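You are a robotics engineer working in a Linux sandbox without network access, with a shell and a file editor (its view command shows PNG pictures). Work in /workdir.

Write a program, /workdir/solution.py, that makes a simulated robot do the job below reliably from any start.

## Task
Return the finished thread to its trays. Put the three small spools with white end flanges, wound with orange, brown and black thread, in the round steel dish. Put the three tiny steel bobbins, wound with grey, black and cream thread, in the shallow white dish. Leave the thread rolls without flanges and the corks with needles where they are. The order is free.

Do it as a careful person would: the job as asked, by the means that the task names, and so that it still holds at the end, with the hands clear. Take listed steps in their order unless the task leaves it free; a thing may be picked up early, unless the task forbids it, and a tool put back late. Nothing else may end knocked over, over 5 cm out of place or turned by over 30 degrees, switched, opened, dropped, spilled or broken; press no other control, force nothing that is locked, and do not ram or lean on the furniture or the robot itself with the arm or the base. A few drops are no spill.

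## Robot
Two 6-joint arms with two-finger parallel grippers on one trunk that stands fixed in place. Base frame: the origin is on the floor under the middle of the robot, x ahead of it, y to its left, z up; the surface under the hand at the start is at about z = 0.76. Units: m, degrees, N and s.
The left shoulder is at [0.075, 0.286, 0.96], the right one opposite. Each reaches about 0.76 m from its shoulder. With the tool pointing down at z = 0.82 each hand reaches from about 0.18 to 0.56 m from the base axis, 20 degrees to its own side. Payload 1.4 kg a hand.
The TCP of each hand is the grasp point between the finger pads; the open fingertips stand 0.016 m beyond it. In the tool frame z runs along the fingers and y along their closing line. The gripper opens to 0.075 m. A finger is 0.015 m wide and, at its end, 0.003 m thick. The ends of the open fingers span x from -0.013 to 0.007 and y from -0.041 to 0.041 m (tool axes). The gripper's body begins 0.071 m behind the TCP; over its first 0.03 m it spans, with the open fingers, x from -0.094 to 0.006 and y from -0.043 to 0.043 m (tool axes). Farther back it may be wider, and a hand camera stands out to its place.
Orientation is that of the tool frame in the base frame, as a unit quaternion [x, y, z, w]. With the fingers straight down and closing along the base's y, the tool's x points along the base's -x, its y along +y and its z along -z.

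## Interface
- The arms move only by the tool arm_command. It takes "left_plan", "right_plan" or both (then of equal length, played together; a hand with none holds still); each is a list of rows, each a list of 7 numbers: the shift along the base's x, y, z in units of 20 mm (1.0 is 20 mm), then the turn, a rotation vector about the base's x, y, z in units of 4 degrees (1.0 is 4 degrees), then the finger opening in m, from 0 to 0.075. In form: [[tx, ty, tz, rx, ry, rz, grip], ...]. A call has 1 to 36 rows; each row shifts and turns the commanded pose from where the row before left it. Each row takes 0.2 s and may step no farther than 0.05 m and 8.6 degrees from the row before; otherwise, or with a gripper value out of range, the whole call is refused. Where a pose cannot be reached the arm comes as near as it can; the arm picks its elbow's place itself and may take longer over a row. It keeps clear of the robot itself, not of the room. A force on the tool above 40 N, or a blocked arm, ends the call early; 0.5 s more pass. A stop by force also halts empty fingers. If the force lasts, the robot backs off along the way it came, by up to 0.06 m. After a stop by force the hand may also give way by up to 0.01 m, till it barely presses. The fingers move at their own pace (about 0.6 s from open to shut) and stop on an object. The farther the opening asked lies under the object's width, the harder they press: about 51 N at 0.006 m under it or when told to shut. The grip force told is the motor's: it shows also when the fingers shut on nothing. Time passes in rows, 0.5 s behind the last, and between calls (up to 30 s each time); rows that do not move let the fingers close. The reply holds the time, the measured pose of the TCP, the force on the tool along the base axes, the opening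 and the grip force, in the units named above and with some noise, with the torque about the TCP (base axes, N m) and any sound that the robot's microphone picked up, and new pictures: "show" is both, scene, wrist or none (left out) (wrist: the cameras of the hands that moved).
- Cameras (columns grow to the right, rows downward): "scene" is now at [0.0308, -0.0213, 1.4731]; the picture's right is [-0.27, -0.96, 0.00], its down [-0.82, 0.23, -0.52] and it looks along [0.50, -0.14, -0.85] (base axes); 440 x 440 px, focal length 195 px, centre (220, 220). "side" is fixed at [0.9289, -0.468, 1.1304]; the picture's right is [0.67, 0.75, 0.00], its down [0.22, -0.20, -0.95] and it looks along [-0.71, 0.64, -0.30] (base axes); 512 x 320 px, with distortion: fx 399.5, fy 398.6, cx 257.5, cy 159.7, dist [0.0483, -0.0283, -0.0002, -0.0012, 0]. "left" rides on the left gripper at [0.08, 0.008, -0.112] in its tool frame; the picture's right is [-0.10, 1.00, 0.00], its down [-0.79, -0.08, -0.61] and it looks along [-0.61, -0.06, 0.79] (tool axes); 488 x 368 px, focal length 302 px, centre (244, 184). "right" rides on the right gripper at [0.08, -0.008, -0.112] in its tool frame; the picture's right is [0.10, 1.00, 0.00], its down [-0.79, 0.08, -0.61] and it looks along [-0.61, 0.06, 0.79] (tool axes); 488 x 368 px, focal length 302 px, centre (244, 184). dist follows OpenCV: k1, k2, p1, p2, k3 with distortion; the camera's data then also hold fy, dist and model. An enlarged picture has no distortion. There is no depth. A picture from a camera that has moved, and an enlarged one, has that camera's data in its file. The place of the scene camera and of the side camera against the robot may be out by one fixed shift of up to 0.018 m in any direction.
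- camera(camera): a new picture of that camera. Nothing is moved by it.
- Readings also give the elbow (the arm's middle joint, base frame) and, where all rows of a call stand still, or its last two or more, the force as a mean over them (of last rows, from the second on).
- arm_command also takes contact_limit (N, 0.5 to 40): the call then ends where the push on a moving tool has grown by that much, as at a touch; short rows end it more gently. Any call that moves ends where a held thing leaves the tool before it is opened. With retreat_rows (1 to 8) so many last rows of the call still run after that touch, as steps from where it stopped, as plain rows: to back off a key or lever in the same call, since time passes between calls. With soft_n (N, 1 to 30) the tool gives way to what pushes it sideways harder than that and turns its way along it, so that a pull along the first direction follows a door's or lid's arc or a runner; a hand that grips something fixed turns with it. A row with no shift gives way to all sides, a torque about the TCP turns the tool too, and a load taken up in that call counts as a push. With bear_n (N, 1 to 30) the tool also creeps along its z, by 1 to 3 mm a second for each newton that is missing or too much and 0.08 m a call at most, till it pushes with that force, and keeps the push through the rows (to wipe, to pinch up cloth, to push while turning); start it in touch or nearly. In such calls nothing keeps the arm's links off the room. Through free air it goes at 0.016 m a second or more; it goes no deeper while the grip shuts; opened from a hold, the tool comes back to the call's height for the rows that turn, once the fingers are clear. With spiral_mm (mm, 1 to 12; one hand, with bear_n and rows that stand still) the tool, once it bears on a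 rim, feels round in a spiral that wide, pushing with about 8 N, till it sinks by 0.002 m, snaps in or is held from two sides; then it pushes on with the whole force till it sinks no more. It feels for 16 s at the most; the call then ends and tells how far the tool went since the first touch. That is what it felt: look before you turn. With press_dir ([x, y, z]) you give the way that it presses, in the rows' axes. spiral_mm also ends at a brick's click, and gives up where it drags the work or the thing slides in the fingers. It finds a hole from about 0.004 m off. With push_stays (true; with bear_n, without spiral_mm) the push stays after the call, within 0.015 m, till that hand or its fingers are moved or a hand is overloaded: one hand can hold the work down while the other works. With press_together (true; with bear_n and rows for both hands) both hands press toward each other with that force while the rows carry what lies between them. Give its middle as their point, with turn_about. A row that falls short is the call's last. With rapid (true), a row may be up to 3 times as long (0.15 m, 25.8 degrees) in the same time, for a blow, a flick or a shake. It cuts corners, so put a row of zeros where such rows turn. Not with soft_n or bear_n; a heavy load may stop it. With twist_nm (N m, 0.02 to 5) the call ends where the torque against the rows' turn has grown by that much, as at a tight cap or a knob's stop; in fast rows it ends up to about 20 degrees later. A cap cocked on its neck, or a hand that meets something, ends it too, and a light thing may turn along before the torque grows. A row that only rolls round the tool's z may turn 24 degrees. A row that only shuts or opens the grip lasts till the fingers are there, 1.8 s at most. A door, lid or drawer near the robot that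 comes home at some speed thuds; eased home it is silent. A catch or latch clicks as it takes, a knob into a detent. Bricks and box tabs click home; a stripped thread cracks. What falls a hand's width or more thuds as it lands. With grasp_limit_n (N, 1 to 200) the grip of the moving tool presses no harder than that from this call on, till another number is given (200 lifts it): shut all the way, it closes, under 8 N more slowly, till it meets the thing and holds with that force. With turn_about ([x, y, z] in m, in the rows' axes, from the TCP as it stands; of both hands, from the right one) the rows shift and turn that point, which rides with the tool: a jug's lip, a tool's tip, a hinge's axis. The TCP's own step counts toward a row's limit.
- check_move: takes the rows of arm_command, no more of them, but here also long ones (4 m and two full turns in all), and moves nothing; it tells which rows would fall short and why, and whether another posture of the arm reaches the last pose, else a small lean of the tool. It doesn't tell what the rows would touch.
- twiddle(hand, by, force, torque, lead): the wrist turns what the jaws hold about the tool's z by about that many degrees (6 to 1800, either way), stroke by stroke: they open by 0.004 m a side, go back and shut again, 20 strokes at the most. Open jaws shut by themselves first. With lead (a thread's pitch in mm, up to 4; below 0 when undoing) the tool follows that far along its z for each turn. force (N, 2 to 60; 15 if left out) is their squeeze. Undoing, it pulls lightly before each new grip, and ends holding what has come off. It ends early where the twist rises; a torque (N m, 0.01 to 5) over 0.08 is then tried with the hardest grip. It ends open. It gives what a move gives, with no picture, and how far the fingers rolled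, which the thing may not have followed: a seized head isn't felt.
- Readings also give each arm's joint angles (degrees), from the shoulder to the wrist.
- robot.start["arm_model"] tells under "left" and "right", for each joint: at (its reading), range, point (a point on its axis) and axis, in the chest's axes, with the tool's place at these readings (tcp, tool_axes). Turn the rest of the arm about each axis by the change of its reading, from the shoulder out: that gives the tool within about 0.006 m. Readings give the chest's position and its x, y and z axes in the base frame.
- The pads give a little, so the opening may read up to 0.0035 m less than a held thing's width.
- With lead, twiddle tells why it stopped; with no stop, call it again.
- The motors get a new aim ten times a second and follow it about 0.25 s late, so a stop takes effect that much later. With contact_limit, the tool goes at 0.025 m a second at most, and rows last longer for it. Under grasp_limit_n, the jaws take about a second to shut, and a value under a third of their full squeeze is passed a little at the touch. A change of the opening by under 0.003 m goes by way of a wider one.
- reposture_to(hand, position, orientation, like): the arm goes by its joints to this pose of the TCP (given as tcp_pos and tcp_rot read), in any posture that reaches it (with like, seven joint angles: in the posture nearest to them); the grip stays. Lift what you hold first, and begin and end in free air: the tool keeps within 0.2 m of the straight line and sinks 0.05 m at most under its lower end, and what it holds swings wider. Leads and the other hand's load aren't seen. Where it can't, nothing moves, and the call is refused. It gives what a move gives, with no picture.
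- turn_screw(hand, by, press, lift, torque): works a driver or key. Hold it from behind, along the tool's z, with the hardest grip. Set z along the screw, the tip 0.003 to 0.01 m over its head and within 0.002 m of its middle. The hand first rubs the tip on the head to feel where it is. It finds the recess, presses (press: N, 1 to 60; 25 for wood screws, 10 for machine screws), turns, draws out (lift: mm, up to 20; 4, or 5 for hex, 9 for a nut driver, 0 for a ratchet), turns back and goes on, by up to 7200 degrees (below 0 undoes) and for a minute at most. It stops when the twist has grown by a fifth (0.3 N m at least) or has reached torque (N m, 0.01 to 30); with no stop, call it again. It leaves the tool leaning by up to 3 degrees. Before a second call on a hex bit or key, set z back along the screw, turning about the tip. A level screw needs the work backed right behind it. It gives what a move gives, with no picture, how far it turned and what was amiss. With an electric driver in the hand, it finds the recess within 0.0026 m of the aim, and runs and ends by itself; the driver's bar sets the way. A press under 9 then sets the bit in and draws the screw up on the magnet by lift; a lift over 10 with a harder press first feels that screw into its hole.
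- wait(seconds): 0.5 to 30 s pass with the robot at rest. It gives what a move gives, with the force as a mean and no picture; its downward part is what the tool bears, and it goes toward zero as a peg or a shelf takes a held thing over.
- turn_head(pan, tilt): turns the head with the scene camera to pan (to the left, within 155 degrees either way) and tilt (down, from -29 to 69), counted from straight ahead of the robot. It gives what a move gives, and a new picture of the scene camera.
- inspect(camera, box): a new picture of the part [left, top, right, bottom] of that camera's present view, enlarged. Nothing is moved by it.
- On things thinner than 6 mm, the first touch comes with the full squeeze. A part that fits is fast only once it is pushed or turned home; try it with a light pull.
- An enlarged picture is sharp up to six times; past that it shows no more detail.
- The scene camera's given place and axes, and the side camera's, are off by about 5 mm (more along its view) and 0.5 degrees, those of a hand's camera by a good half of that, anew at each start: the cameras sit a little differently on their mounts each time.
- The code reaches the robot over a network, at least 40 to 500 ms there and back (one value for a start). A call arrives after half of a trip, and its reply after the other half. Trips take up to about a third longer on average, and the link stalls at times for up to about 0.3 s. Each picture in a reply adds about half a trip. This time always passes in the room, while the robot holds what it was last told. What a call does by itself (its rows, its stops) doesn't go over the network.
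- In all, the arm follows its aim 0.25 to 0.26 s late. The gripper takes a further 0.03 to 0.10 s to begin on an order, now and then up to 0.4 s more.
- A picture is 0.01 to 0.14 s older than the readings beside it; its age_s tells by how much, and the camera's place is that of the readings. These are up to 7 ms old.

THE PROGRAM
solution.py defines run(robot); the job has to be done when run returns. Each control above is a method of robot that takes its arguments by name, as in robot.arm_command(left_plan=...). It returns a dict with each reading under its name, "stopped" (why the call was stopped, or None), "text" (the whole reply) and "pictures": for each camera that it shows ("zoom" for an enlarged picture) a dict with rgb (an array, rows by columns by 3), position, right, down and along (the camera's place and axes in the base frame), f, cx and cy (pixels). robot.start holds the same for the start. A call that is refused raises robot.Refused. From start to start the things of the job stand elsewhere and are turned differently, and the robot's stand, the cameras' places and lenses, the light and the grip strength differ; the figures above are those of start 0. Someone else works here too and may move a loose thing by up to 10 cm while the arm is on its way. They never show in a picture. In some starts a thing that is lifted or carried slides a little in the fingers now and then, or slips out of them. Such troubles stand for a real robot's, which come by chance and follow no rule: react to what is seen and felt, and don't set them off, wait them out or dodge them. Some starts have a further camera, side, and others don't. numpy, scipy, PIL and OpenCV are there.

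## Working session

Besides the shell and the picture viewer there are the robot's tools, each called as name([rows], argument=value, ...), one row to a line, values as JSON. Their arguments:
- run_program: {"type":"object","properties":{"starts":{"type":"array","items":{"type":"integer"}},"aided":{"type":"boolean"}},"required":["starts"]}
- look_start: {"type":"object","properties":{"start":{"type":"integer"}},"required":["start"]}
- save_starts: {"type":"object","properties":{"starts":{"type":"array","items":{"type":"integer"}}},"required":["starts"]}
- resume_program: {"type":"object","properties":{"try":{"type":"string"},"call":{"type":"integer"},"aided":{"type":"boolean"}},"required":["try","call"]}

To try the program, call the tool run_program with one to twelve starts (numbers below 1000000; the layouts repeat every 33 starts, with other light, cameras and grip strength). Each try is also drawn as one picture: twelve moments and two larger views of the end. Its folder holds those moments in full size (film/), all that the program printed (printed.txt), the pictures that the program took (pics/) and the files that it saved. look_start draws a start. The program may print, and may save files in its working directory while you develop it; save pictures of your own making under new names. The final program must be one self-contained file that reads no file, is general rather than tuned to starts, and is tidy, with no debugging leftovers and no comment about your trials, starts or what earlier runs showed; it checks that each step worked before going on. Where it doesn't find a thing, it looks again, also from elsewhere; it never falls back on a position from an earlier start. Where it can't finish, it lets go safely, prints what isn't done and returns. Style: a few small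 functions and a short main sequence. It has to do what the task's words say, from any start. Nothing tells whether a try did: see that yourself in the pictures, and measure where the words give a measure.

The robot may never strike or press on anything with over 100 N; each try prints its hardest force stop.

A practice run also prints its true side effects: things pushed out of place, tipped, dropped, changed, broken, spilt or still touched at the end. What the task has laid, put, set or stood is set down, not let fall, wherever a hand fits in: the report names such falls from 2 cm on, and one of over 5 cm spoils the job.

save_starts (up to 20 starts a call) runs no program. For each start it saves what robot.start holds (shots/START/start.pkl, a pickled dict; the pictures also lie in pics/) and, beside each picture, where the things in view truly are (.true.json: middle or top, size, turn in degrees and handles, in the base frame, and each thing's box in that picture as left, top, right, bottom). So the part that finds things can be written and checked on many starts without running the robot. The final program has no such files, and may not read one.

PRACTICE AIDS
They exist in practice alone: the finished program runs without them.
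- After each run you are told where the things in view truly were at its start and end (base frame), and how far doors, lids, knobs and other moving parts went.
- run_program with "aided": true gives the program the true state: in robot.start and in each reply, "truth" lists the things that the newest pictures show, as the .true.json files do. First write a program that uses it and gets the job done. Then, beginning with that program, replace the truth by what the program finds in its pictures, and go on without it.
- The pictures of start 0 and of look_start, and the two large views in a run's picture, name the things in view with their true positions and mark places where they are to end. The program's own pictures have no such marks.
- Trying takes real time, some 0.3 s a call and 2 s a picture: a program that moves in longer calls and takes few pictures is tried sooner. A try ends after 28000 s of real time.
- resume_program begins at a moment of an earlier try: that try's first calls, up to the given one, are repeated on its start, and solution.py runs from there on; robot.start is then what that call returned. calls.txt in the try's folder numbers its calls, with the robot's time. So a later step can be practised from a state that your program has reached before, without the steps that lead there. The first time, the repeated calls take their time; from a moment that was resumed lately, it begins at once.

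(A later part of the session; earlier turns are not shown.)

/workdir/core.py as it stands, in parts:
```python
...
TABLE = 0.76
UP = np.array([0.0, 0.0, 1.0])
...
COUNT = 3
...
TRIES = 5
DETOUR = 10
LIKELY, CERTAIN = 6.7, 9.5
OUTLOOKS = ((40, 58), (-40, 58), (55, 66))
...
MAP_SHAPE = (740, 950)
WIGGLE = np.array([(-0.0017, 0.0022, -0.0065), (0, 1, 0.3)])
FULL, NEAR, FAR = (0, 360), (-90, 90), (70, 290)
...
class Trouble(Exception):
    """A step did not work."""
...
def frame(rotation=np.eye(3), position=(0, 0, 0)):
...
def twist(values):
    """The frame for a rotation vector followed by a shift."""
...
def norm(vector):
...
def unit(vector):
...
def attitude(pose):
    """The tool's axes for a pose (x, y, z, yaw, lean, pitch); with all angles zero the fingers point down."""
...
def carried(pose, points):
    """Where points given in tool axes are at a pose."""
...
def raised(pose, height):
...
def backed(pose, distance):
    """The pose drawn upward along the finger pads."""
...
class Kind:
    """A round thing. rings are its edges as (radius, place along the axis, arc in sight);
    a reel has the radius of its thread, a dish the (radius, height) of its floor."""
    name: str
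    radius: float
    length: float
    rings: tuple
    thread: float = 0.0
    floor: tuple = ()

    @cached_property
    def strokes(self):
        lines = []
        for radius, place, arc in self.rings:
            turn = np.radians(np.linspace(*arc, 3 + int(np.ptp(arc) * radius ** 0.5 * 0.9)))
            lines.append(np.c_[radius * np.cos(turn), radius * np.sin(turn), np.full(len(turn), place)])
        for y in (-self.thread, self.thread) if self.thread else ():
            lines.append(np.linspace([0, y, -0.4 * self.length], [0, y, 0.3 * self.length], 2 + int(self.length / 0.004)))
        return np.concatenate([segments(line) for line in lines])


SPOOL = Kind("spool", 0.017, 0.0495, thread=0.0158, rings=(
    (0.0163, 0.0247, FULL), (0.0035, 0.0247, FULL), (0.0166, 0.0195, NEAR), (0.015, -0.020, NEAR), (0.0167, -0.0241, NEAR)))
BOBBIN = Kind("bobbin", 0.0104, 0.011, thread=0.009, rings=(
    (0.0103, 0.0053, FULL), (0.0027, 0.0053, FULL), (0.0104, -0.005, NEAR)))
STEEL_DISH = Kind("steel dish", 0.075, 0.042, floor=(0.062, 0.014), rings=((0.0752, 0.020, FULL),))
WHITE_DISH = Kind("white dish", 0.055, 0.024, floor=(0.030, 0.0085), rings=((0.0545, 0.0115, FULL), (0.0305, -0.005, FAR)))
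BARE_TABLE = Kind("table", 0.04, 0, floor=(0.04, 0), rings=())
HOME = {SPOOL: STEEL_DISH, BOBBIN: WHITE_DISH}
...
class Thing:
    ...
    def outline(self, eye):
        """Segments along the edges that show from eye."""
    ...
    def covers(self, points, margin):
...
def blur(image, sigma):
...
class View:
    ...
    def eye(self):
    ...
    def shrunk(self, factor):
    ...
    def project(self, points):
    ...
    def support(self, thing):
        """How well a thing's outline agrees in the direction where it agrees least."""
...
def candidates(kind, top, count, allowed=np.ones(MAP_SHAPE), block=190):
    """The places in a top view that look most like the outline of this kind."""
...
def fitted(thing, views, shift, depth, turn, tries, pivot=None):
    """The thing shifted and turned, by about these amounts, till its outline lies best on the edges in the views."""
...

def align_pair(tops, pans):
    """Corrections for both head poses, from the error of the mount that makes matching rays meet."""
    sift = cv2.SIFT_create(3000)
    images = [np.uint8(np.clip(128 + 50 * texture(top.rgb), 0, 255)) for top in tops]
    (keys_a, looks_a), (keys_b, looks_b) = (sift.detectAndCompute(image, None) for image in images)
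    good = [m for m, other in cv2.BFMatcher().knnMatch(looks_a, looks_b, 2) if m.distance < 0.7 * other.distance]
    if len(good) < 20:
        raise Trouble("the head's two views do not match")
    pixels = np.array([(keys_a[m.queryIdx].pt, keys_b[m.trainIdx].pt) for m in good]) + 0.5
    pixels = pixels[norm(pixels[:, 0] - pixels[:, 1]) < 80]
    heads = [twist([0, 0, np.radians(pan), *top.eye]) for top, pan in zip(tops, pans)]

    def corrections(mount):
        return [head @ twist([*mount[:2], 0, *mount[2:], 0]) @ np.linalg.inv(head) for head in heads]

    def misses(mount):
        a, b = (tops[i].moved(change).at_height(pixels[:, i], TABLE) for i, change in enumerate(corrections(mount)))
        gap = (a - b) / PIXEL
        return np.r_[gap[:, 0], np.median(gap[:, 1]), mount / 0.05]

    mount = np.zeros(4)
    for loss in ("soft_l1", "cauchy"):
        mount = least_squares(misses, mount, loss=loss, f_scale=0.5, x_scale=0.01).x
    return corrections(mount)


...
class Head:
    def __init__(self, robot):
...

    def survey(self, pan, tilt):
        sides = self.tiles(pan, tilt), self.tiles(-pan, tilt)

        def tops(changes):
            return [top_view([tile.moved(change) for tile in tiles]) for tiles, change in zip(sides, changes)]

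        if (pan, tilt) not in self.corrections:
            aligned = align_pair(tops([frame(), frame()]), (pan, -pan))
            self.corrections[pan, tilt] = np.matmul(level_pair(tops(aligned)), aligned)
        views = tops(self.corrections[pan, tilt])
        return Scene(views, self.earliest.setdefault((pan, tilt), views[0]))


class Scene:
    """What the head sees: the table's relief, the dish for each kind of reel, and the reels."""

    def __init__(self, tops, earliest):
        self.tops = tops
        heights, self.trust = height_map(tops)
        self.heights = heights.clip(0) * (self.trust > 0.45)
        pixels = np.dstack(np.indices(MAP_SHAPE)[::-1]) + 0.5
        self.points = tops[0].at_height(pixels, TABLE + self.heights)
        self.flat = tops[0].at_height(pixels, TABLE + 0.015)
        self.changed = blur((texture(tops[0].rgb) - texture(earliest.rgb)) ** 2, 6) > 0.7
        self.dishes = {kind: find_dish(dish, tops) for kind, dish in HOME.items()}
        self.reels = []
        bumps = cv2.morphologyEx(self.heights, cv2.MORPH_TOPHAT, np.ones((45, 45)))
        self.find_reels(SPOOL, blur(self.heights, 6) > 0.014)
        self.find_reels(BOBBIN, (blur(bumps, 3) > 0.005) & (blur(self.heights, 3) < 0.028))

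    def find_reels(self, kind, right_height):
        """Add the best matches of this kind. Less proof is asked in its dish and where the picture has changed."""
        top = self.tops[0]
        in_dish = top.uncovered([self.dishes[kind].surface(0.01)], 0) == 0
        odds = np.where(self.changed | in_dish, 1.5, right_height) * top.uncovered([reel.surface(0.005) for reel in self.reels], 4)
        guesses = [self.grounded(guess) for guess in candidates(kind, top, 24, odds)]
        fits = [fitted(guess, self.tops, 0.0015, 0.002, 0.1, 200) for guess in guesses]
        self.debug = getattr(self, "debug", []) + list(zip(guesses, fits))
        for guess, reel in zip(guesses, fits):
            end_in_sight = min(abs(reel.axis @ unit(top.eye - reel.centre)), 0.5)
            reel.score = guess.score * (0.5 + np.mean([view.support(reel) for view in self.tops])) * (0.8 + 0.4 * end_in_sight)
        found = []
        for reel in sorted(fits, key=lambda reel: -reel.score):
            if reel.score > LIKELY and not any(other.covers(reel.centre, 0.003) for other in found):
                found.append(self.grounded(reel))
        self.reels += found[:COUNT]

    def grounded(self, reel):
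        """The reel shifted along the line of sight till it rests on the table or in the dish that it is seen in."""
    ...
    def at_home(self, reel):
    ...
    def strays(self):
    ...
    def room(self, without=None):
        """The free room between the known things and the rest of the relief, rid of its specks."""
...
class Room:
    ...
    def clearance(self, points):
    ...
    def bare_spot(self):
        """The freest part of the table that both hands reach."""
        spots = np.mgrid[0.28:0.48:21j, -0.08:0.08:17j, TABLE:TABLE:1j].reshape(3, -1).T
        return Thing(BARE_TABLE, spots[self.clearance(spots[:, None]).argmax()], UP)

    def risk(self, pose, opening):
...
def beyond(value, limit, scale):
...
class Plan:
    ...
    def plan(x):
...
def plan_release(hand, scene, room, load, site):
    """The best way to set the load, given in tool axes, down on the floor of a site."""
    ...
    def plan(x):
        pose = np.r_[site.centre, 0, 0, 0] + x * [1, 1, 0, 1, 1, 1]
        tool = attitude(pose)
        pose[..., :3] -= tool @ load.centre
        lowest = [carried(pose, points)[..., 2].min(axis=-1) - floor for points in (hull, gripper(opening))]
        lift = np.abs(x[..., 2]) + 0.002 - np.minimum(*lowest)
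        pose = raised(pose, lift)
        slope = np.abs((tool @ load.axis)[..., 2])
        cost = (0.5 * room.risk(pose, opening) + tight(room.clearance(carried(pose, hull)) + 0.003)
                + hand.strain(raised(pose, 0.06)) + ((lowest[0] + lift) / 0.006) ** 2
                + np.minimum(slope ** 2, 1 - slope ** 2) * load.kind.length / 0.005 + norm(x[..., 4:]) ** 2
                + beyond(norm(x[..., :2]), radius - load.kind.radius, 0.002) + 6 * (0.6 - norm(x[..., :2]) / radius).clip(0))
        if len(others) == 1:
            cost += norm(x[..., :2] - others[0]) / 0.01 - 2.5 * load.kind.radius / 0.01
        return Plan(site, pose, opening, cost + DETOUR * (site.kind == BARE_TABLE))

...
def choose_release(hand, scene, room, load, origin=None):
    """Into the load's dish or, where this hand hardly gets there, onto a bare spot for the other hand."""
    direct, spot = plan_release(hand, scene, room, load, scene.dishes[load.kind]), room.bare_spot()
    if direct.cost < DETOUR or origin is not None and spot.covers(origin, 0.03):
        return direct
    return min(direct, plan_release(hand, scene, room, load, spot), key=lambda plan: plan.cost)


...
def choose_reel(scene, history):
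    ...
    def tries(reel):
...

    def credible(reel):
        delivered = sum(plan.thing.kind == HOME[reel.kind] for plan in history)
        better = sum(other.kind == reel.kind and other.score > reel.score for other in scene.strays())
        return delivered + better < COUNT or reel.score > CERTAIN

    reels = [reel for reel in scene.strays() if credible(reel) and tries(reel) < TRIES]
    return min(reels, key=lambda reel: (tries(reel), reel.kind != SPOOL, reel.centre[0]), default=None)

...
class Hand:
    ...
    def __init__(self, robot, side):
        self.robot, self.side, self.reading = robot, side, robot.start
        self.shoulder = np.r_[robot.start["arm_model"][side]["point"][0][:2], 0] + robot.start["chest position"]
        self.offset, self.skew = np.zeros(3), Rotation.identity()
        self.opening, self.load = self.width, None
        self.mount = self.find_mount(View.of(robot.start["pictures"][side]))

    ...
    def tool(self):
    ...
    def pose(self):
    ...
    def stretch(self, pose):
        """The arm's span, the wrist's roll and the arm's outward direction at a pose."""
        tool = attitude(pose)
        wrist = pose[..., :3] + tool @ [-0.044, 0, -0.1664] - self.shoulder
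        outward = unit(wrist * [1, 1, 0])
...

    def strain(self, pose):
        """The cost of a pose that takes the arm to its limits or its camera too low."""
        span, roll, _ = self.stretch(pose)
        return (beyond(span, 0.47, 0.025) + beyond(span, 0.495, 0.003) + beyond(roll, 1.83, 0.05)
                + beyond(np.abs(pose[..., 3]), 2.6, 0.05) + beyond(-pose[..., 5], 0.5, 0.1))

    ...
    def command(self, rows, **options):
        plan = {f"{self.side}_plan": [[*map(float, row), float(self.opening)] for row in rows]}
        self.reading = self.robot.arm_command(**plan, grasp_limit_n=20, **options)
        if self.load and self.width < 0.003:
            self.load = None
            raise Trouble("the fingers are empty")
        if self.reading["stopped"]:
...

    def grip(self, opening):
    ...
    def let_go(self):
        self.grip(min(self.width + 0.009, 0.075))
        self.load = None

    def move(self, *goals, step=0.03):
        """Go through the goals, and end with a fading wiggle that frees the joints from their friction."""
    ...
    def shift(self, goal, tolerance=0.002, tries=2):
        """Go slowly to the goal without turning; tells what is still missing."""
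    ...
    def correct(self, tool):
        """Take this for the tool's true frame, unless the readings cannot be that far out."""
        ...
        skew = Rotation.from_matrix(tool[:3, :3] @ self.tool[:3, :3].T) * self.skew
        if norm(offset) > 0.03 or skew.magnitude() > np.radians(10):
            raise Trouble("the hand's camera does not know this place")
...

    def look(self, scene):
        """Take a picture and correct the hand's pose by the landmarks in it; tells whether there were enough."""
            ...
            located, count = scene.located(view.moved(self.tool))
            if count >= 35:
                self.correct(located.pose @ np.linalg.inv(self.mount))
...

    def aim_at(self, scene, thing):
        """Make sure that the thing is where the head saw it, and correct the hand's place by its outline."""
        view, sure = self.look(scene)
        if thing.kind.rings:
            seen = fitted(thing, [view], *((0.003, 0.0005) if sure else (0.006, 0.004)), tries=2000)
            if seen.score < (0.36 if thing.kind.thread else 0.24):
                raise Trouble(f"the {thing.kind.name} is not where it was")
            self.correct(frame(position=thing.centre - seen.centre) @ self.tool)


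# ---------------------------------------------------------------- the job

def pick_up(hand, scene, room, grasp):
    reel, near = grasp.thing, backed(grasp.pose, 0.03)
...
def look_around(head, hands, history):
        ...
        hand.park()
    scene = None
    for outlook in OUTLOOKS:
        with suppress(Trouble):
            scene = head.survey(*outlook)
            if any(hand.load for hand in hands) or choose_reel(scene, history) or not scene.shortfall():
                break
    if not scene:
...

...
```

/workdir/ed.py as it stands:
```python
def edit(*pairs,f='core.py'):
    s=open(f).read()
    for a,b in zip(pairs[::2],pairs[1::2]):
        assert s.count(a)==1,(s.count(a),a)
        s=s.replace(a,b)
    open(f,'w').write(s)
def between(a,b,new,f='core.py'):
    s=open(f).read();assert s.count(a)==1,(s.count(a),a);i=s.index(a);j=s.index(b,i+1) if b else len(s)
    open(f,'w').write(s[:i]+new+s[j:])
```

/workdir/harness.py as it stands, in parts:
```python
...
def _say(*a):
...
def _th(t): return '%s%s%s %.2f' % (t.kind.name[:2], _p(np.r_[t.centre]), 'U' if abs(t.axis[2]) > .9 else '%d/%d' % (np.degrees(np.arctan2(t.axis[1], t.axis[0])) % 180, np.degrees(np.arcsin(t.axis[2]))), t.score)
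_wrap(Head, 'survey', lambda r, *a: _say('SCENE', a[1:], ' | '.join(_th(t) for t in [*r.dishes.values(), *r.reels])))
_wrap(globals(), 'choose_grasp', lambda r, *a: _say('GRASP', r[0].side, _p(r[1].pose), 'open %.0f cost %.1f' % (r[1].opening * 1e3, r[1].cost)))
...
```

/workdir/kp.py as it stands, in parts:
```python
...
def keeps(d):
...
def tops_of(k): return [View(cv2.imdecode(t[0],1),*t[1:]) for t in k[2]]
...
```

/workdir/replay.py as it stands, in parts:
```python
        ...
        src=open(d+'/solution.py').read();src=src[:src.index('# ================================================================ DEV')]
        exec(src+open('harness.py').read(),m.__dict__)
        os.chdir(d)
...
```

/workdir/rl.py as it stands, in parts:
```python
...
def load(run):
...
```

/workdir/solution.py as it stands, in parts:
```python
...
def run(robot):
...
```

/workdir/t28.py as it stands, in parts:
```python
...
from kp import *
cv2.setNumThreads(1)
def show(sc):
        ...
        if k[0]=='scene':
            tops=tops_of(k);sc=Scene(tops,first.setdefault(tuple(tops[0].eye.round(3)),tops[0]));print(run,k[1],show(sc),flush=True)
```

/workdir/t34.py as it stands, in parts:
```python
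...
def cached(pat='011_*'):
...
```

```bash
cd /workdir && cp core.py core_v11.py && python - <<'E'
from ed import *
edit('''    def survey(self, pan, tilt):''','''    def survey(self, pan, tilt, delivered):''',
'''views[0]))

''','''views[0]), delivered)

''',
'''    def __init__(self, tops, earliest):
        self.tops = tops
''','''    def __init__(self, tops, earliest, delivered):
        self.tops = tops
''',
'''        self.find_reels(SPOOL, blur(self.heights, 6) > 0.014)
        self.find_reels(BOBBIN, (blur(bumps, 3) > 0.005) & (blur(self.heights, 3) < 0.028))
''','''        right_height = {SPOOL: blur(self.heights, 6) > 0.014, BOBBIN: (blur(bumps, 3) > 0.005) & (blur(self.heights, 3) < 0.028)}
        for kind in HOME:
            found = self.find_reels(kind, right_height[kind])
            self.reels += credible([reel for reel in found if self.at_home(reel)], delivered[kind], ODDS * CERTAIN)
            self.reels += credible([reel for reel in found if not self.at_home(reel)], COUNT - delivered[kind], CERTAIN)
''',
'''"""Add the best matches of this kind. Less''','''"""The matches for this kind, best first. Less''',
'''self.changed | in_dish, 1.5,''','''self.changed | in_dish, ODDS,''',
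'''        self.reels += found[:COUNT]
''','''        return found
''',
'''LIKELY, CERTAIN = 6.7, 9.5''','''LIKELY, CERTAIN, ODDS = 6.7, 9.5, 1.5''',
'''def align_pair(''','''def credible(things, expected, bar):
    """The best matches, as many as are expected, and any others that score over the bar."""
    return [thing for rank, thing in enumerate(things[:COUNT]) if rank < expected or thing.score > bar]


def align_pair(''',
'''        """The freest part of the table that both hands reach."""
        spots = np.mgrid[0.28:0.48:21j, -0.08:0.08:17j, TABLE:TABLE:1j].reshape(3, -1).T
        return Thing(BARE_TABLE, spots[self.clearance(spots[:, None]).argmax()], UP)
''','''        """A free part of the table that both hands reach."""
        spots = np.mgrid[0.3:0.5:21j, -0.08:0.08:17j, TABLE:TABLE:1j].reshape(3, -1).T
        merit = self.clearance(spots[:, None]).clip(0, 0.055) - 0.05 * norm(spots - spots.mean(axis=0))
        return Thing(BARE_TABLE, spots[merit.argmax()], UP)
''',
'''lift = np.abs(x[..., 2]) + 0.002 - np.minimum(*lowest)''','''lift = np.abs(x[..., 2]) + 0.004 - np.minimum(*lowest)''',
'''((lowest[0] + lift) / 0.006) ** 2''','''((lowest[0] + lift) / 0.007) ** 2''',
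'''+ norm(x[..., 4:]) ** 2''','''+ 2 * norm(x[..., 4:]) ** 2''',
'''    """Into the load's dish or, where this hand hardly gets there, onto a bare spot for the other hand."""
    direct, spot = plan_release(hand, scene, room, load, scene.dishes[load.kind]), room.bare_spot()
''','''    """Into the load's dish; onto a bare spot if it has to be wiped off, or if only the other hand gets to the dish."""
    spot = room.bare_spot()
    direct = plan_release(hand, scene, room, load, spot if hand.sticky else scene.dishes[load.kind])
''',
'''    def credible(reel):
        delivered = sum(plan.thing.kind == HOME[reel.kind] for plan in history)
        better = sum(other.kind == reel.kind and other.score > reel.score for other in scene.strays())
        return delivered + better < COUNT or reel.score > CERTAIN

    reels = [reel for reel in scene.strays() if credible(reel) and tries(reel) < TRIES]
''','''    reels = [reel for reel in scene.strays() if tries(reel) < TRIES]
''',
'''        self.opening, self.load = self.width, None
''','''        self.opening, self.load, self.sticky = self.width, None, False
''',
'''tool @ [-0.044, 0, -0.1664] - self.shoulder''','''tool @ WRIST - self.shoulder''',
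'''WIGGLE = ''','''WRIST = np.array([-0.044, 0, -0.1664])
WIGGLE = ''',
'''        span, roll, _ = self.stretch(pose)
''','''        span, roll, _ = self.stretch(pose)
        camera_height = attitude(pose)[..., 2, :] @ self.mount[:3, 3]
''',
'''beyond(-pose[..., 5], 0.5, 0.1))''','''beyond(0.062, camera_height, 0.014))''',
'''grasp_limit_n=20''','''grasp_limit_n=8''',
'''            self.load = None
            raise Trouble("the fingers are empty")''','''            self.load, self.sticky = None, False
            raise Trouble("the fingers are empty")''',
'''        self.grip(min(self.width + 0.009, 0.075))
        self.load = None
''','''        """Open, draw back and feel that the fingers are empty. A load that clung before is wiped off on the table."""
        load, self.load = self.load, None
        self.grip(min(self.width + 0.009, 0.075))
        if self.sticky:
            self.wipe()
        self.shift(raised(backed(self.pose, 0.045), 0.012), tries=1)
        self.grip(0)
        self.sticky = self.width > 0.005
        if self.sticky:
            self.load = load
            raise Trouble(f"the {load.kind.name} clings to a finger")

    def wipe(self):
        pressed, stroke = raised(self.pose, -0.012), 0.024 * unit(self.tool[:2, 1]) @ np.eye(2, 6)
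        self.opening = min(self.width + 0.025, 0.075)
        self.move(pressed, pressed + stroke, pressed - stroke, raised(pressed, 0.012), step=0.008)
''',
'''            if count >= 35:''','''            if count >= 50:''',
'''    scene = None
    for outlook in OUTLOOKS:
        with suppress(Trouble):
            scene = head.survey(*outlook)
''','''    scene, delivered = None, {kind: sum(plan.thing.kind == dish for plan in history) for kind, dish in HOME.items()}
    for outlook in OUTLOOKS:
        with suppress(Trouble):
            scene = head.survey(*outlook, delivered)
''')
between('    def aim_at(','''

# ---------------------------------------------------------------- the job''','''    def aim_at(self, scene, thing):
        """Make sure that the thing is where the head saw it, and correct the hand's pose by its outline."""
        view, sure = self.look(scene)
        if thing.kind == BARE_TABLE:
            return
        if thing.kind in HOME:
            seen = fitted(thing, [view], *((0.003, 0.0005) if sure else (0.006, 0.004)), 0, 1600)
        else:
            seen = fitted(thing, [view, view.shrunk(2), view.shrunk(4)], 0.007, 0.006, 0.05, 1600, carried(self.pose, WRIST)[0])
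        if seen.score < thing.kind.likeness:
            raise Trouble(f"the {thing.kind.name} is not where it was")
        self.correct(twist([*np.cross(seen.axis, thing.axis), *thing.centre]) @ frame(position=-seen.centre) @ self.tool)
''')
edit('''    """A round thing. rings are its edges as (radius, place along the axis, arc in sight);
    a reel has the radius of its thread, a dish the (radius, height) of its floor."""''','''    """A round thing. rings are its edges as (radius, place along the axis, arc in sight), likeness the least agreement
    that they have with a hand's picture. A reel has the radius of its thread, a dish the (radius, height) of its floor."""''',
'''    rings: tuple
''','''    rings: tuple
    likeness: float = 0.36
''',
'''floor=(0.062, 0.014), rings''','''floor=(0.062, 0.014), likeness=0.26, rings''',
'''norm(offset) > 0.03 or skew.magnitude() > np.radians(10)''','''norm(offset) > 0.036 or skew.magnitude() > np.radians(12)''')
edit("_say('SCENE', a[1:],","_say('SCENE', a[1:3],",f='harness.py')
E
sed -i 's/Scene(tops,first.setdefault(tuple(tops\[0\].eye.round(3)),tops\[0\]))/Scene(tops,first.setdefault(tuple(tops[0].eye.round(3)),tops[0]),{SPOOL:0,BOBBIN:0})/; s/^cv2.setNumThreads(1)/cv2.setNumThreads(1);core.credible=lambda t,e,b:t/' t28.py
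(python t28.py 011_start11 011_start3 011_start5 011_start9 011_start10 > v/o1.txt & python t28.py 011_start12 011_start2 011_start4 011_start6 011_start7 010_start0 010_start20 010_start8 > v/o2.txt; wait); cat v/o1.txt v/o2.txt | cut -c10-
```

```text
11 22 0.71 0.77 18.9 15.6 12.7 (5.4@306,-64 5.0@290,-61) | 13.6 13.0 9.8 (5.0@579,157 4.8@689,-48)
11 60 0.69 0.75 17.0h 18.3 12.2 (5.5@305,-64 4.1@319,-25) | 14.0 12.6 9.9 (5.0@580,157 4.7@675,-21)
11 100 0.69 0.74 38.8h 15.1h 15.4 (5.8@480,5 5.8@496,142) | 13.9 12.8 9.4 (4.7@578,157 4.7@315,-29)
11 140 0.67 0.74 39.3h 16.2h 10.1h (6.5@496,143 5.9@306,-64) | 13.6 12.5 10.7 (4.8@578,157 4.7@442,150)
11 180 0.67 0.70 37.9h 15.5h 9.5h (6.6@496,143 5.3@358,-59) | 15.3h 13.9 12.9 (6.2@369,-51 5.6@575,138)
11 215 0.64 0.74 38.7h 16.1h 10.4h (6.6@500,145 5.3@505,153) | 16.0h 13.0 (5.4@381,-49 5.2@368,-52)
11 238 0.64 0.75 38.1h 16.9h 10.7h (6.7@496,143 6.3@499,146) | 16.7h 13.2 (5.3@381,-49 5.2@369,-51)
11 261 0.64 0.74 38.1h 15.8h 9.9h (6.0@496,142 5.8@498,145) | 15.4h 12.6 (5.7@363,-53 5.3@381,-49)
11 284 0.67 0.73 38.2h 15.1h 10.4h 7.0h (4.9@358,-59 4.7@363,-58) | 16.2h 12.7 (5.7@381,-49 5.6@358,-54)
11 307 0.63 0.73 39.1h 15.4h 11.1h (6.7@496,143 5.3@500,145) | 14.6h 12.9 (5.2@370,-51 5.0@689,-48)
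11 330 0.66 0.72 40.1h 16.3h 9.8h 6.9h (5.9@358,-59 4.8@363,-58) | 16.4h 13.7 (5.2@359,-54 5.2@381,-49)
11 353 0.68 0.72 37.4h 16.6h 10.3h (6.6@496,142 5.3@357,-59) | 15.9h 12.2 (5.0@369,-51 4.9@578,157)
11 376 0.67 0.72 37.9h 15.8h 11.7h (6.4@496,143 5.1@358,-59) | 17.1h 12.6 (6.1@381,-49 5.6@358,-54)
11 399 0.67 0.74 40.7h 16.7h 9.5h (6.3@496,142 5.6@357,-59) | 14.5h 13.2 (5.1@380,-49 4.9@578,157)
11 420 0.63 0.70 38.1h 15.9h 10.7h (6.2@496,143 5.4@358,-59) | 14.8h 13.2 (6.3@381,-50 6.1@368,-51)
11 455 0.68 0.71 39.5h 15.4h 10.9h (6.5@495,142 5.4@505,153) | 14.4h (5.3@688,-48 5.0@579,157)
11 483 0.63 0.70 40.5h 16.8h 10.9h 6.8h (4.9@358,-59 4.6@363,-58) | 15.1h 11.3h (5.8@358,-54 5.6@689,-48)
11 501 0.54 0.65 34.4h 15.0h 14.2h 6.8h (5.6@509,162 4.7@459,106) | 12.4h 10.2h (5.6@594,91 4.4@575,156)
11 518 0.67 0.73 38.9h 16.6h 11.7h 7.8h (6.0@427,193 4.8@457,95) | 15.0h 13.0h (4.9@580,157 4.5@693,124)
3 22 0.52 0.80 20.9 12.0 8.6 (5.2@207,-11 4.5@579,50) | 11.1 10.1 (5.8@213,61 5.3@198,43)
3 60 0.43 0.79 8.8h 21.5 11.4 (5.0@207,-12 4.1@203,-11) | 10.2 9.9 9.8 (5.4@198,44 5.1@199,57)
3 100 0.52 0.78 28.6h 10.3h 11.7 (5.8@382,58 5.4@342,186) | 11.3 11.0 (5.2@198,43 4.9@215,23)
3 138 0.55 0.78 28.8h 15.3h 9.5h (6.2@392,213 6.2@342,186) | 12.0 11.4 (5.2@198,43 4.9@199,57)
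3 179 0.56 0.77 28.9h 16.3h 9.2h (6.6@392,215 6.6@342,186) | 12.3h 11.3 (5.7@486,183 5.5@479,211)
3 220 0.54 0.74 28.6h 16.3h 9.0h (6.2@342,186 6.2@392,216) | 12.5h 12.4h 8.4h 8.2 (5.6@199,44 5.3@481,211)
5 22 0.67 0.75 17.6 14.8 12.6 (5.4@312,-57 4.5@573,10) | 13.4 13.0 12.4 (5.3@696,-40 4.5@589,165)
5 62 0.62 0.76 11.4h 17.4 11.9 (5.5@313,-57 5.2@510,109) | 13.6 13.3 11.8 (5.1@505,-94 4.8@331,-65)
5 101 0.54 0.77 22.1h 10.1h 14.5 (5.4@419,80 5.0@312,-57) | 14.3 14.2 12.2 (5.2@330,-65 4.6@461,138)
5 143 0.59 0.74 22.5h 22.0h 9.8h (5.9@419,81 5.7@313,-57) | 14.8 14.7 11.9 (4.4@589,165 4.0@582,164)
5 184 0.59 0.72 21.9h 21.4h 9.8h (5.6@457,179 5.5@419,81) | 17.6h 13.3 12.2 (5.4@582,146 4.8@585,147)
5 224 0.56 0.71 22.9h 20.6h 9.1h (6.2@457,178 4.9@388,128) | 13.0h 11.8h 12.5 (4.8@597,101 4.4@590,166)
5 263 0.56 0.70 23.3h 21.8h 9.3h (5.3@457,178 4.8@418,80) | 12.3h 9.6h 7.6h (5.0@580,145 4.9@597,99)
9 22 0.66 0.79 20.4 13.1 12.9 (5.2@259,-68 4.4@260,-26) | 14.7 10.6 9.8 (5.4@267,-32 5.2@253,-13)
9 62 0.51 0.80 12.5h 19.8 13.6 (4.5@259,-26 4.3@468,167) | 14.5 11.1 10.4 (5.2@267,-32 5.1@641,-53)
9 102 0.56 0.82 24.6h 11.4h 12.5 (6.1@308,-55 6.1@432,1) | 14.3 11.1 8.8 (6.1@312,-47 5.8@322,-47)
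9 139 0.65 0.82 25.2h 11.4h (6.0@308,-53 5.0@352,100) | 14.2 12.0 9.6 (5.8@322,-47 5.7@325,-65)
9 167 0.64 0.80 24.9h 17.9h 10.6h 7.1 (6.4@308,-53 5.4@436,165) | 14.5 11.3 9.1 (6.6@311,-47 5.8@267,-32)
9 204 0.65 0.79 23.0h 17.3h 10.7h (5.6@355,178 5.3@313,-53) | 10.1 10.0 (6.3@334,-47 5.5@441,155)
9 232 0.63 0.81 25.0h 18.3h 10.1h 7.1 (5.9@309,-54 4.9@352,100) | 16.4h 11.2 10.1 (5.8@519,121 5.8@310,-48)
9 273 0.63 0.76 22.2h 19.5h 10.4h (5.9@355,178 5.5@308,-54) | 14.0h 10.8 (6.3@547,89 6.0@520,121)
9 314 0.64 0.67 24.1h 18.2h 10.9h (6.2@355,178 5.4@524,123) | 13.8h 10.2h 9.2h 8.4h (6.3@311,-47 5.8@517,124)
10 22 0.71 0.79 20.3 14.9 13.2 (5.3@265,-62 4.6@277,-23) | 12.2 10.1 7.1 (5.1@538,157 4.5@260,-7)
10 62 0.66 0.81 12.1h 19.9 12.0 (5.4@265,-62 5.1@636,-69) | 11.6 11.2 7.6 (5.1@273,9 5.0@260,-8)
10 103 0.63 0.81 18.7h 11.5h 12.9 (5.7@438,4 4.8@662,-216) | 12.5 11.4 7.3 (5.2@539,157 4.8@266,-27)
10 144 0.66 0.80 18.7h 14.0h 12.0h (5.4@456,159 5.1@464,103) | 12.4 9.4 (6.4@381,-93 5.1@539,157)
10 186 0.67 0.73 19.3h 13.0h 11.8h (5.1@456,159 5.0@463,101) | 9.0h 6.9h 12.4 7.0 (6.2@535,65 5.4@538,156)
10 226 0.67 0.71 18.2h 14.0h 11.3h (5.4@372,176 5.0@457,160) | 14.0h 7.1h 11.3 (6.1@542,138 5.6@259,-8)
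10 265 0.68 0.69 18.7h 14.0h 11.7h (5.3@457,159 5.1@372,177) | 13.5h 9.1h (6.6@548,128 6.6@554,94)
10 283 0.69 0.70 19.1h 14.8h 13.2h (5.7@457,158 5.3@384,163) | 13.6h 8.5h 7.3h (6.1@260,-4 5.9@531,112)
12 22 0.44 0.70 18.9 12.9 10.6 (5.6@313,-106 3.7@701,-40) | 12.2 12.2 11.5 (5.4@327,-70 4.6@589,121)
12 63 0.49 0.71 9.7h 18.8 13.7 (6.1@313,-106 4.2@359,-47) | 12.4 12.2 11.0 (5.9@327,-70 5.5@421,49)
12 103 0.53 0.68 21.1h 10.5h 15.5 (6.3@313,-106 6.0@509,55) | 11.8 11.6 11.5 (4.9@322,-70 4.8@588,120)
12 142 0.54 0.69 22.7h 20.3h 9.8h (5.9@514,115 5.8@509,55) | 12.1 11.6 11.6 (4.8@327,-70 4.7@587,120)
12 182 0.56 0.64 22.0h 20.6h 9.4h (6.0@515,116 5.7@507,55) | 13.9h 13.2 10.3 (5.3@624,41 5.1@326,-70)
12 222 0.58 0.64 23.6h 21.3h 9.5h (6.2@514,115 5.8@508,55) | 12.2h 11.5 (5.9@624,42 4.7@588,120)
12 264 0.58 0.60 21.4h 21.4h 9.7h (6.3@516,116 6.1@431,139) | 12.9h 11.5h (6.3@328,-70 5.3@591,10)
12 282 0.59 0.70 23.7h 22.1h 12.8h 7.2h 6.8h (6.1@310,-105 6.0@436,118) | 17.1h 10.6h (4.7@572,113 4.5@591,20)
12 299 0.58 0.60 23.1h 20.3h 9.4h 7.2h (6.0@506,56 5.7@509,62) | 14.3h 10.5h (5.2@575,71 5.1@324,-70)
2 22 0.67 0.83 19.7 13.2 10.6 (4.8@205,-113 4.7@315,-47) | 10.2 9.0 7.8 (5.6@198,-59 4.9@480,105)
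2 61 0.62 0.83 12.0h 20.5 13.6 (5.3@315,-48 5.0@205,-113) | 10.1 9.3 8.2 (4.9@480,105 4.9@198,-60)
2 100 0.69 0.82 20.4h 11.1h 14.5 (5.9@380,-45 5.4@418,70) | 11.1 8.7 7.5 (5.0@198,-60 4.9@480,105)
2 139 0.72 0.82 22.6h 20.3h 11.6h (5.5@419,70 5.1@311,119) | 10.9 10.0 8.5 (4.9@481,105 4.8@186,-44)
2 179 0.73 0.83 24.6h 20.7h 11.8h (5.4@419,70 5.2@312,120) | 12.3h 12.5 7.9 (5.3@416,-182 5.2@331,145)
2 220 0.77 0.83 24.2h 22.1h 11.4h (5.7@397,120 5.5@311,119) | 11.6h 7.2h 8.5 (6.1@458,63 5.3@198,-59)
2 258 0.77 0.76 25.6h 19.7h 10.4h (5.7@419,70 5.7@400,119) | 12.5h 9.6h 14.4 (5.9@522,37 5.8@499,7)
2 298 0.74 0.74 26.4h 21.6h 10.8h (6.3@417,70 5.8@669,306) | 16.3h 11.2h 9.0h (6.2@505,22 5.9@498,7)
4 22 0.67 0.89 17.7 14.3 12.2 (4.7@264,-55 4.6@369,-40) | 14.9 10.6 8.4 (6.0@278,-72 5.1@539,126)
4 61 0.56 0.88 11.5h 18.9 11.3 (5.2@465,71 4.6@264,-55) | 15.3 10.8 8.3 (5.4@278,-72 5.0@540,126)
4 101 0.49 0.89 24.7h 10.6h 12.6 (5.8@434,-37 5.2@465,71) | 16.7 11.4 7.2 (5.2@540,126 5.1@277,-72)
4 141 0.58 0.89 22.2h 17.0h 9.4h 6.9h (5.3@305,-63 4.8@465,71) | 15.9 10.5 7.7 (5.4@273,-73 5.1@539,126)
4 180 0.61 0.81 22.3h 16.2h 10.6h 6.9h (5.9@305,-63 5.1@443,36) | 14.8h 11.2 8.5 (5.5@278,-72 5.4@273,-73)
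4 221 0.60 0.82 22.2h 17.5h 10.2h 7.1h (5.3@306,-63 4.9@306,-49) | 13.1h 12.7h 6.8h 10.8 (5.3@255,-54 5.2@540,126)
4 263 0.60 0.75 22.1h 16.3h 11.0h 6.8h (5.4@306,-63 5.1@465,71) | 16.1h 12.3h 9.7h (5.8@521,83 5.0@540,126)
6 22 0.59 0.81 21.3 12.2 11.5 (4.2@588,51 4.1@219,44) | 12.8 11.0 9.8 (5.0@209,48 4.7@493,213)
6 62 0.66 0.80 13.6h 21.9 12.9 (5.0@354,233 4.6@361,233) | 11.3 11.3 10.5 (5.1@209,48 4.7@493,213)
6 101 0.64 0.80 19.7h 13.2h 12.7 (4.9@315,161 4.8@363,234) | 12.2 10.7 10.4 (5.1@201,-27 5.0@209,48)
6 140 0.66 0.79 20.8h 19.8h 12.9h (5.0@315,162 4.7@354,233) | 11.8 10.7 10.0 (5.2@209,48 4.9@224,64)
6 179 0.71 0.76 21.0h 19.8h 12.7h (5.0@360,234 4.7@589,52) | 8.2h 11.8 10.1 (5.3@209,48 5.0@223,64)
6 221 0.64 0.73 21.8h 18.9h 13.8h (5.5@315,161 4.6@588,52) | 10.9h 10.5h 10.9 (5.1@209,48 4.7@508,117)
6 262 0.71 0.69 19.9h 19.8h 13.6h (5.1@315,162 4.6@588,51) | 13.7h 13.4h 10.8h (5.3@210,48 5.2@505,168)
7 22 0.66 0.78 19.0 11.8 11.3 (5.3@266,-110 3.8@278,-71) | 13.6 9.1 7.7 (4.8@536,111 4.3@638,-77)
7 61 0.65 0.78 15.8h 17.8 11.7 (5.6@367,105 4.5@362,107) | 12.5 9.5 8.4 (5.4@629,-76 4.8@539,112)
7 102 0.62 0.79 30.9h 14.2h 11.5 (5.4@439,-40 5.3@367,105) | 13.5 9.7 8.9 (5.2@407,98 5.1@258,-58)
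0 22 0.70 0.80 15.9 14.9 11.0 (5.5@305,-111 4.1@320,-72) | 12.5 12.3 11.3 (5.0@576,110 4.9@576,18)
0 62 0.61 0.79 14.3h 14.9 12.4 (6.0@305,-111 5.8@542,114) | 13.8 12.9 11.7 (5.0@577,110 4.8@447,45)
0 104 0.64 0.79 33.7h 15.1h 14.3 (5.7@306,-111 5.4@527,98) | 14.2 12.9 11.7 (5.0@577,110 4.8@497,-148)
0 136 0.65 0.78 32.7h 14.9h (5.6@305,-111 5.0@542,114) | 13.9 13.1 10.8 (4.9@576,110 4.8@446,44)
0 158 0.67 0.78 32.3h 15.1h (6.0@305,-111 5.4@541,114) | 13.0 12.5 12.0 (5.2@497,-148 5.1@446,44)
0 186 0.68 0.78 29.9h 18.3h 15.9h (5.2@423,149 5.0@542,114) | 12.8 12.1 10.5 (6.1@445,43 5.8@465,86)
0 225 0.66 0.77 29.8h 16.7h 15.8h (5.6@541,114 5.0@526,99) | 15.3h 13.1 12.3 (5.9@445,43 5.1@465,86)
0 263 0.68 0.71 28.4h 18.5h 14.9h (6.6@542,114 5.1@529,100) | 17.1h 12.6h 12.2 (5.9@586,82 5.6@602,68)
0 303 0.66 0.70 29.8h 18.3h 15.2h (5.8@505,107 5.4@542,114) | 13.1h 11.7h 8.9h (6.4@583,91 6.3@444,43)
20 22 0.61 0.82 21.3 12.8 12.0 (5.5@265,-18 4.5@373,48) | 16.9 13.5 10.8 (4.9@321,23 4.7@537,204)
20 60 0.61 0.82 10.8h 20.3 12.2 (5.1@265,-18 4.4@664,-168) | 17.3 13.1 10.1 (4.9@554,109 4.8@537,205)
20 92 0.66 0.82 10.5h 10.2 (5.7@438,52 4.3@664,-20) | 16.8 12.5 10.2 (4.7@537,204 4.6@635,25)
20 117 0.62 0.81 10.5h 10.8 (6.0@438,52 5.2@265,-18) | 17.2 12.8 11.1 (4.9@259,36 4.8@257,51)
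20 144 0.56 0.81 20.2h 10.5h 11.5 (5.9@438,52 5.6@454,133) | 16.8 14.4 10.8 (5.0@240,-23 5.0@449,106)
20 181 0.65 0.81 18.7h 10.7h 10.4h (5.0@454,134 4.7@433,251) | 15.9 13.7 12.7 (4.8@259,36 4.7@537,204)
20 220 0.61 0.73 18.1h 10.7h 10.4h (5.1@453,134 4.8@430,252) | 18.9h 7.0h 13.3 10.2 (5.0@531,179 4.9@568,103)
20 261 0.69 0.73 18.6h 11.2h (5.7@370,179 5.3@453,133) | 13.0h 8.2h 12.0 7.6 (5.8@535,186 5.7@555,151)
20 297 0.66 0.70 18.5h 11.3h (5.2@369,179 4.9@369,150) | 14.6h (6.5@379,151 5.9@536,186)
20 324 0.69 0.69 18.1h 10.5h (5.5@370,179 4.9@430,252) | 13.7h 10.7h 10.1h 7.0 (5.2@576,125 5.1@536,186)
8 22 0.69 0.82 22.5 13.0 12.1 (5.1@215,-111 4.9@217,-58) | 10.5 9.3 8.7 (4.8@489,107 4.5@272,-71)
8 61 0.64 0.83 15.7h 22.0 14.0 (4.9@343,141 4.5@354,108) | 11.5 10.1 8.5 (5.0@208,-57 4.9@489,107)
8 99 0.65 0.82 17.6h 13.6h 13.1 (5.2@390,-43 4.8@303,61) | 10.9 9.5 8.4 (5.0@490,107 4.6@221,-40)
8 137 0.69 0.80 18.1h 14.9h 13.2h (4.5@357,89 4.4@343,141) | 10.9 8.5 7.8 (5.0@208,-57 4.8@489,107)
8 176 0.68 0.77 17.5h 14.5h 13.0h (4.6@261,-60 4.0@343,141) | 14.1h 10.8 8.0 (6.2@510,78 5.3@496,1)
8 201 0.68 0.78 18.1h 14.8h 13.0h (5.1@343,141 5.0@678,309) | 11.8h 11.0 8.3 (5.7@510,78 5.0@490,106)
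8 242 0.70 0.72 18.4h 13.9h 13.1h (4.9@343,140 4.6@496,29) | 14.1h 12.6h 8.8 (5.3@490,106 5.0@208,-57)
8 283 0.65 0.73 18.3h 14.1h 13.0h (4.9@342,140 4.6@417,91) | 12.0h 11.9h (6.0@487,46 5.7@482,15)
```

```bash
cd /workdir && for k in bobbin spool; do grep -h "fit $k" runs/01[01]_*/dev.txt | awk '{print $(NF-1)"/"$NF}' | sort -n | awk '{a[NR]=$1} END{for(i=1;i<=22;i++)printf "%s ",a[i]; print "... median",a[int(NR/2)],NR}'; done
cat > t39.py <<'E'
"""Wrist scores of false candidates."""
from t34 import *
core.credible=lambda t,e,b:t
def job(run):
    A=[a for a in cached(run) if not a['load'] and a['located'] is not None and a['counts'][1]>=50];o=[]
    S=[k for k in keeps('runs/'+run) if k[0]=='scene'];sc=Scene(tops_of(S[3]),tops_of(S[0])[0],{SPOOL:0,BOBBIN:0})
    for kind in(SPOOL,BOBBIN):
        rest=sorted([f for g,f in sc.debug if f.kind==kind and not sc.at_home(f) and not any(r.covers(f.centre,.003) for r in sc.reels)],key=lambda f:-f.score)[:4]
        for f in rest:
            f=sc.grounded(f);r=[]
            for a in A:
                v=view(a,a['located']);p=v.project(f.centre)
                if 40<p[0]<450 and 40<p[1]<330 and norm(v.eye-f.centre)<.26 and v.clear[int(p[1]),int(p[0])] and a['n']>S[3][1]:
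                    s=fitted(f,[v],.003,.0005,0,1600);r.append('%.2f/%.2f'%(s.score,v.support(s)))
            if r:o.append(' '.join([run[9:],kind.name,str((f.centre*1e3).round()),'%.1f'%f.score,*r]))
    return '\n'.join(o)
with Pool(2) as p: print('\n'.join(p.map(job,['011_start%d'%s for s in(2,3,4,5,6,9,10,12)])))
E
python t39.py
```

```text
0.48/0.22 0.52/0.24 0.57/0.37 0.57/0.51 0.59/0.50 0.59/0.58 0.60/0.31 0.61/0.43 0.61/0.48 0.61/0.55 0.62/0.51 0.62/0.54 0.65/0.59 0.66/0.53 0.66/0.60 0.66/0.62 0.67/0.32 0.67/0.54 0.67/0.55 0.67/0.55 0.68/0.54 0.68/0.55 ... median 0.83/0.51 131
0.41/0.32 0.42/0.40 0.43/0.26 0.45/0.31 0.46/0.22 0.46/0.29 0.46/0.35 0.46/0.41 0.46/0.42 0.46/0.43 0.47/0.39 0.47/0.41 0.50/0.40 0.50/0.44 0.50/0.47 0.50/0.48 0.51/0.48 0.51/0.49 0.51/0.49 0.52/0.47 0.52/0.48 0.52/0.48 ... median 0.66/0.59 144






10 bobbin [382. -94. 766.] 6.4 0.51/0.46 0.56/0.42 0.55/0.49 0.78/0.73 0.69/0.60 0.03/-0.00 0.01/0.00 0.02/0.01
```

```bash
cd /workdir && sed -i "s/ and a\['n'\]>S\[3\]\[1\]//; s/<.26/<.3/; s/\[:4\]/[:7]/; s/40<p\[0\]<450 and 40<p\[1\]<330/25<p[0]<465 and 25<p[1]<345/" t39.py && python t39.py | cut -c1-260
```

```text
2 spool [419.  71. 791.] 5.5 0.05/0.03 0.03/0.02 0.16/0.11
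2 bobbin [481. 106. 779.] 4.9 0.07/0.01
2 bobbin [198. -61. 770.] 4.8 0.17/0.10
3 spool [255.  31. 777.] 3.9 0.05/-0.01 0.09/0.11
3 spool [252.  41. 777.] 3.7 0.08/0.08
3 bobbin [199.  43. 770.] 5.2 0.26/0.21
3 bobbin [199.  57. 770.] 4.9 0.20/0.13
3 bobbin [214.  61. 770.] 4.7 0.16/0.09
4 spool [305. -63. 777.] 5.3 0.17/0.05 0.08/0.02 0.09/0.08
4 spool [307. -54. 777.] 4.3 0.09/-0.05 0.07/0.01 0.09/0.02
4 bobbin [540. 127. 779.] 5.1 0.04/0.03 0.06/0.02 0.04/0.01
4 bobbin [538.  34. 779.] 4.9 0.14/0.07 0.08/0.03 0.09/0.11
4 bobbin [549.  32. 779.] 4.8 0.16/0.09 0.05/0.02
4 bobbin [392.  28. 784.] 4.4 0.12/0.11 0.24/0.05 0.13/0.11 0.12/0.08 0.13/0.09
4 bobbin [562.  21. 770.] 4.1 0.07/0.03
5 spool [419.  81. 791.] 5.9 0.04/0.02 0.07/0.06 0.05/0.02
5 bobbin [622.  26. 770.] 3.9 0.78/0.34 0.48/0.48 0.55/-0.17
5 bobbin [ 595. -116.  770.] 3.5 0.17/0.02 0.18/0.11 0.14/0.08 0.09/0.03 0.12/0.06 0.09/0.13 0.32/0.24 0.24/0.25 0.23/0.04 0.23/-0.02 0.22/0.29 0.20/0.15
5 bobbin [588.  70. 779.] 3.5 0.10/-0.03 0.15/0.01 0.05/-0.02
6 spool [219.  54. 777.] 4.4 0.19/0.14 0.17/-0.03 0.20/0.04
6 spool [589.  52. 777.] 4.0 0.13/0.15 0.18/0.18 0.21/0.25
6 spool [265.  35. 777.] 3.6 0.06/0.10 0.09/0.03 0.11/0.04
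6 spool [597.  51. 777.] 3.6 0.28/0.15 0.23/0.23
6 spool [407. 121. 777.] 3.4 0.10/0.00 0.08/0.10 0.08/0.06 0.06/0.03
6 bobbin [210.  48. 770.] 5.2 0.26/0.22 0.31/0.18 0.31/0.27
6 bobbin [225.  64. 770.] 4.9 0.20/-0.08 0.19/0.15 0.18/0.11
6 bobbin [210.  61. 770.] 4.8 0.16/0.13 0.16/0.12 0.13/0.13
6 bobbin [225.  27. 770.] 4.6 0.20/0.20
9 spool [309. -54. 785.] 6.0 0.10/0.05 0.10/0.09 0.12/0.13 0.08/0.08
9 spool [296. -37. 777.] 4.7 0.10/0.10 0.10/0.10 0.10/0.07
9 spool [459.  72. 777.] 3.4 0.10/-0.01 0.11/0.07 0.10/0.04 0.11/0.03 0.10/0.07 0.09/0.04
9 bobbin [323. -48. 770.] 5.8 0.17/0.27 0.14/-0.03 0.27/0.24 0.13/0.11
9 bobbin [325. -65. 770.] 5.7 0.14/0.05 0.15/0.10 0.12/0.09 0.14/0.12
9 bobbin [333. -48. 770.] 5.4 0.31/0.09 0.30/0.26 0.33/0.29 0.07/-0.02
10 spool [638. -70. 777.] 4.9 0.23/0.20
10 spool [310. -20. 777.] 4.3 0.10/0.08 0.12/0.06 0.12/0.16
10 spool [312. -11. 777.] 4.1 0.13/0.05 0.12/0.08 0.13/0.05
10 spool [375.  70. 791.] 3.2 0.04/-0.03 0.06/0.05 0.04/0.02 0.05/-0.02 0.07/0.03
10 bobbin [382. -94. 766.] 6.4 0.72/0.70 0.53/0.58 0.53/0.61 0.75/0.67 0.75/0.68 0.75/0.69 0.51/0.46 0.56/0.42 0.55/0.49 0.78/0.73 0.69/0.60 0.03/-0.00 0.01/0.00 0.02/0.01
12 spool [359. -48. 777.] 4.7 0.17/0.04 0.22/0.10 0.15/-0.00
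12 bobbin [327. -71. 770.] 4.8 0.16/-0.01
12 bobbin [588. 121. 779.] 4.7 0.11/0.05 0.08/0.05 0.04/0.04
12 bobbin [ 688. -145.  770.] 4.5 0.33/0.31 0.25/0.20 0.20/0.22
12 bobbin [416.  49. 784.] 4.4 0.09/0.08 0.07/0.02 0.09/0.05 0.23/0.05 0.13/0.07
12 bobbin [ 690. -184.  770.] 4.3 0.27/0.08 0.24/0.20 0.21/0.09
12 bobbin [ 595. -162.  770.] 4.3 0.16/0.15 0.13/0.01 0.20/0.11 0.22/0.03 0.20/0.08 0.34/0.18 0.23/-0.00
12 bobbin [583. 119. 779.] 4.2 0.10/0.07 0.07/0.04 0.08/0.04
```

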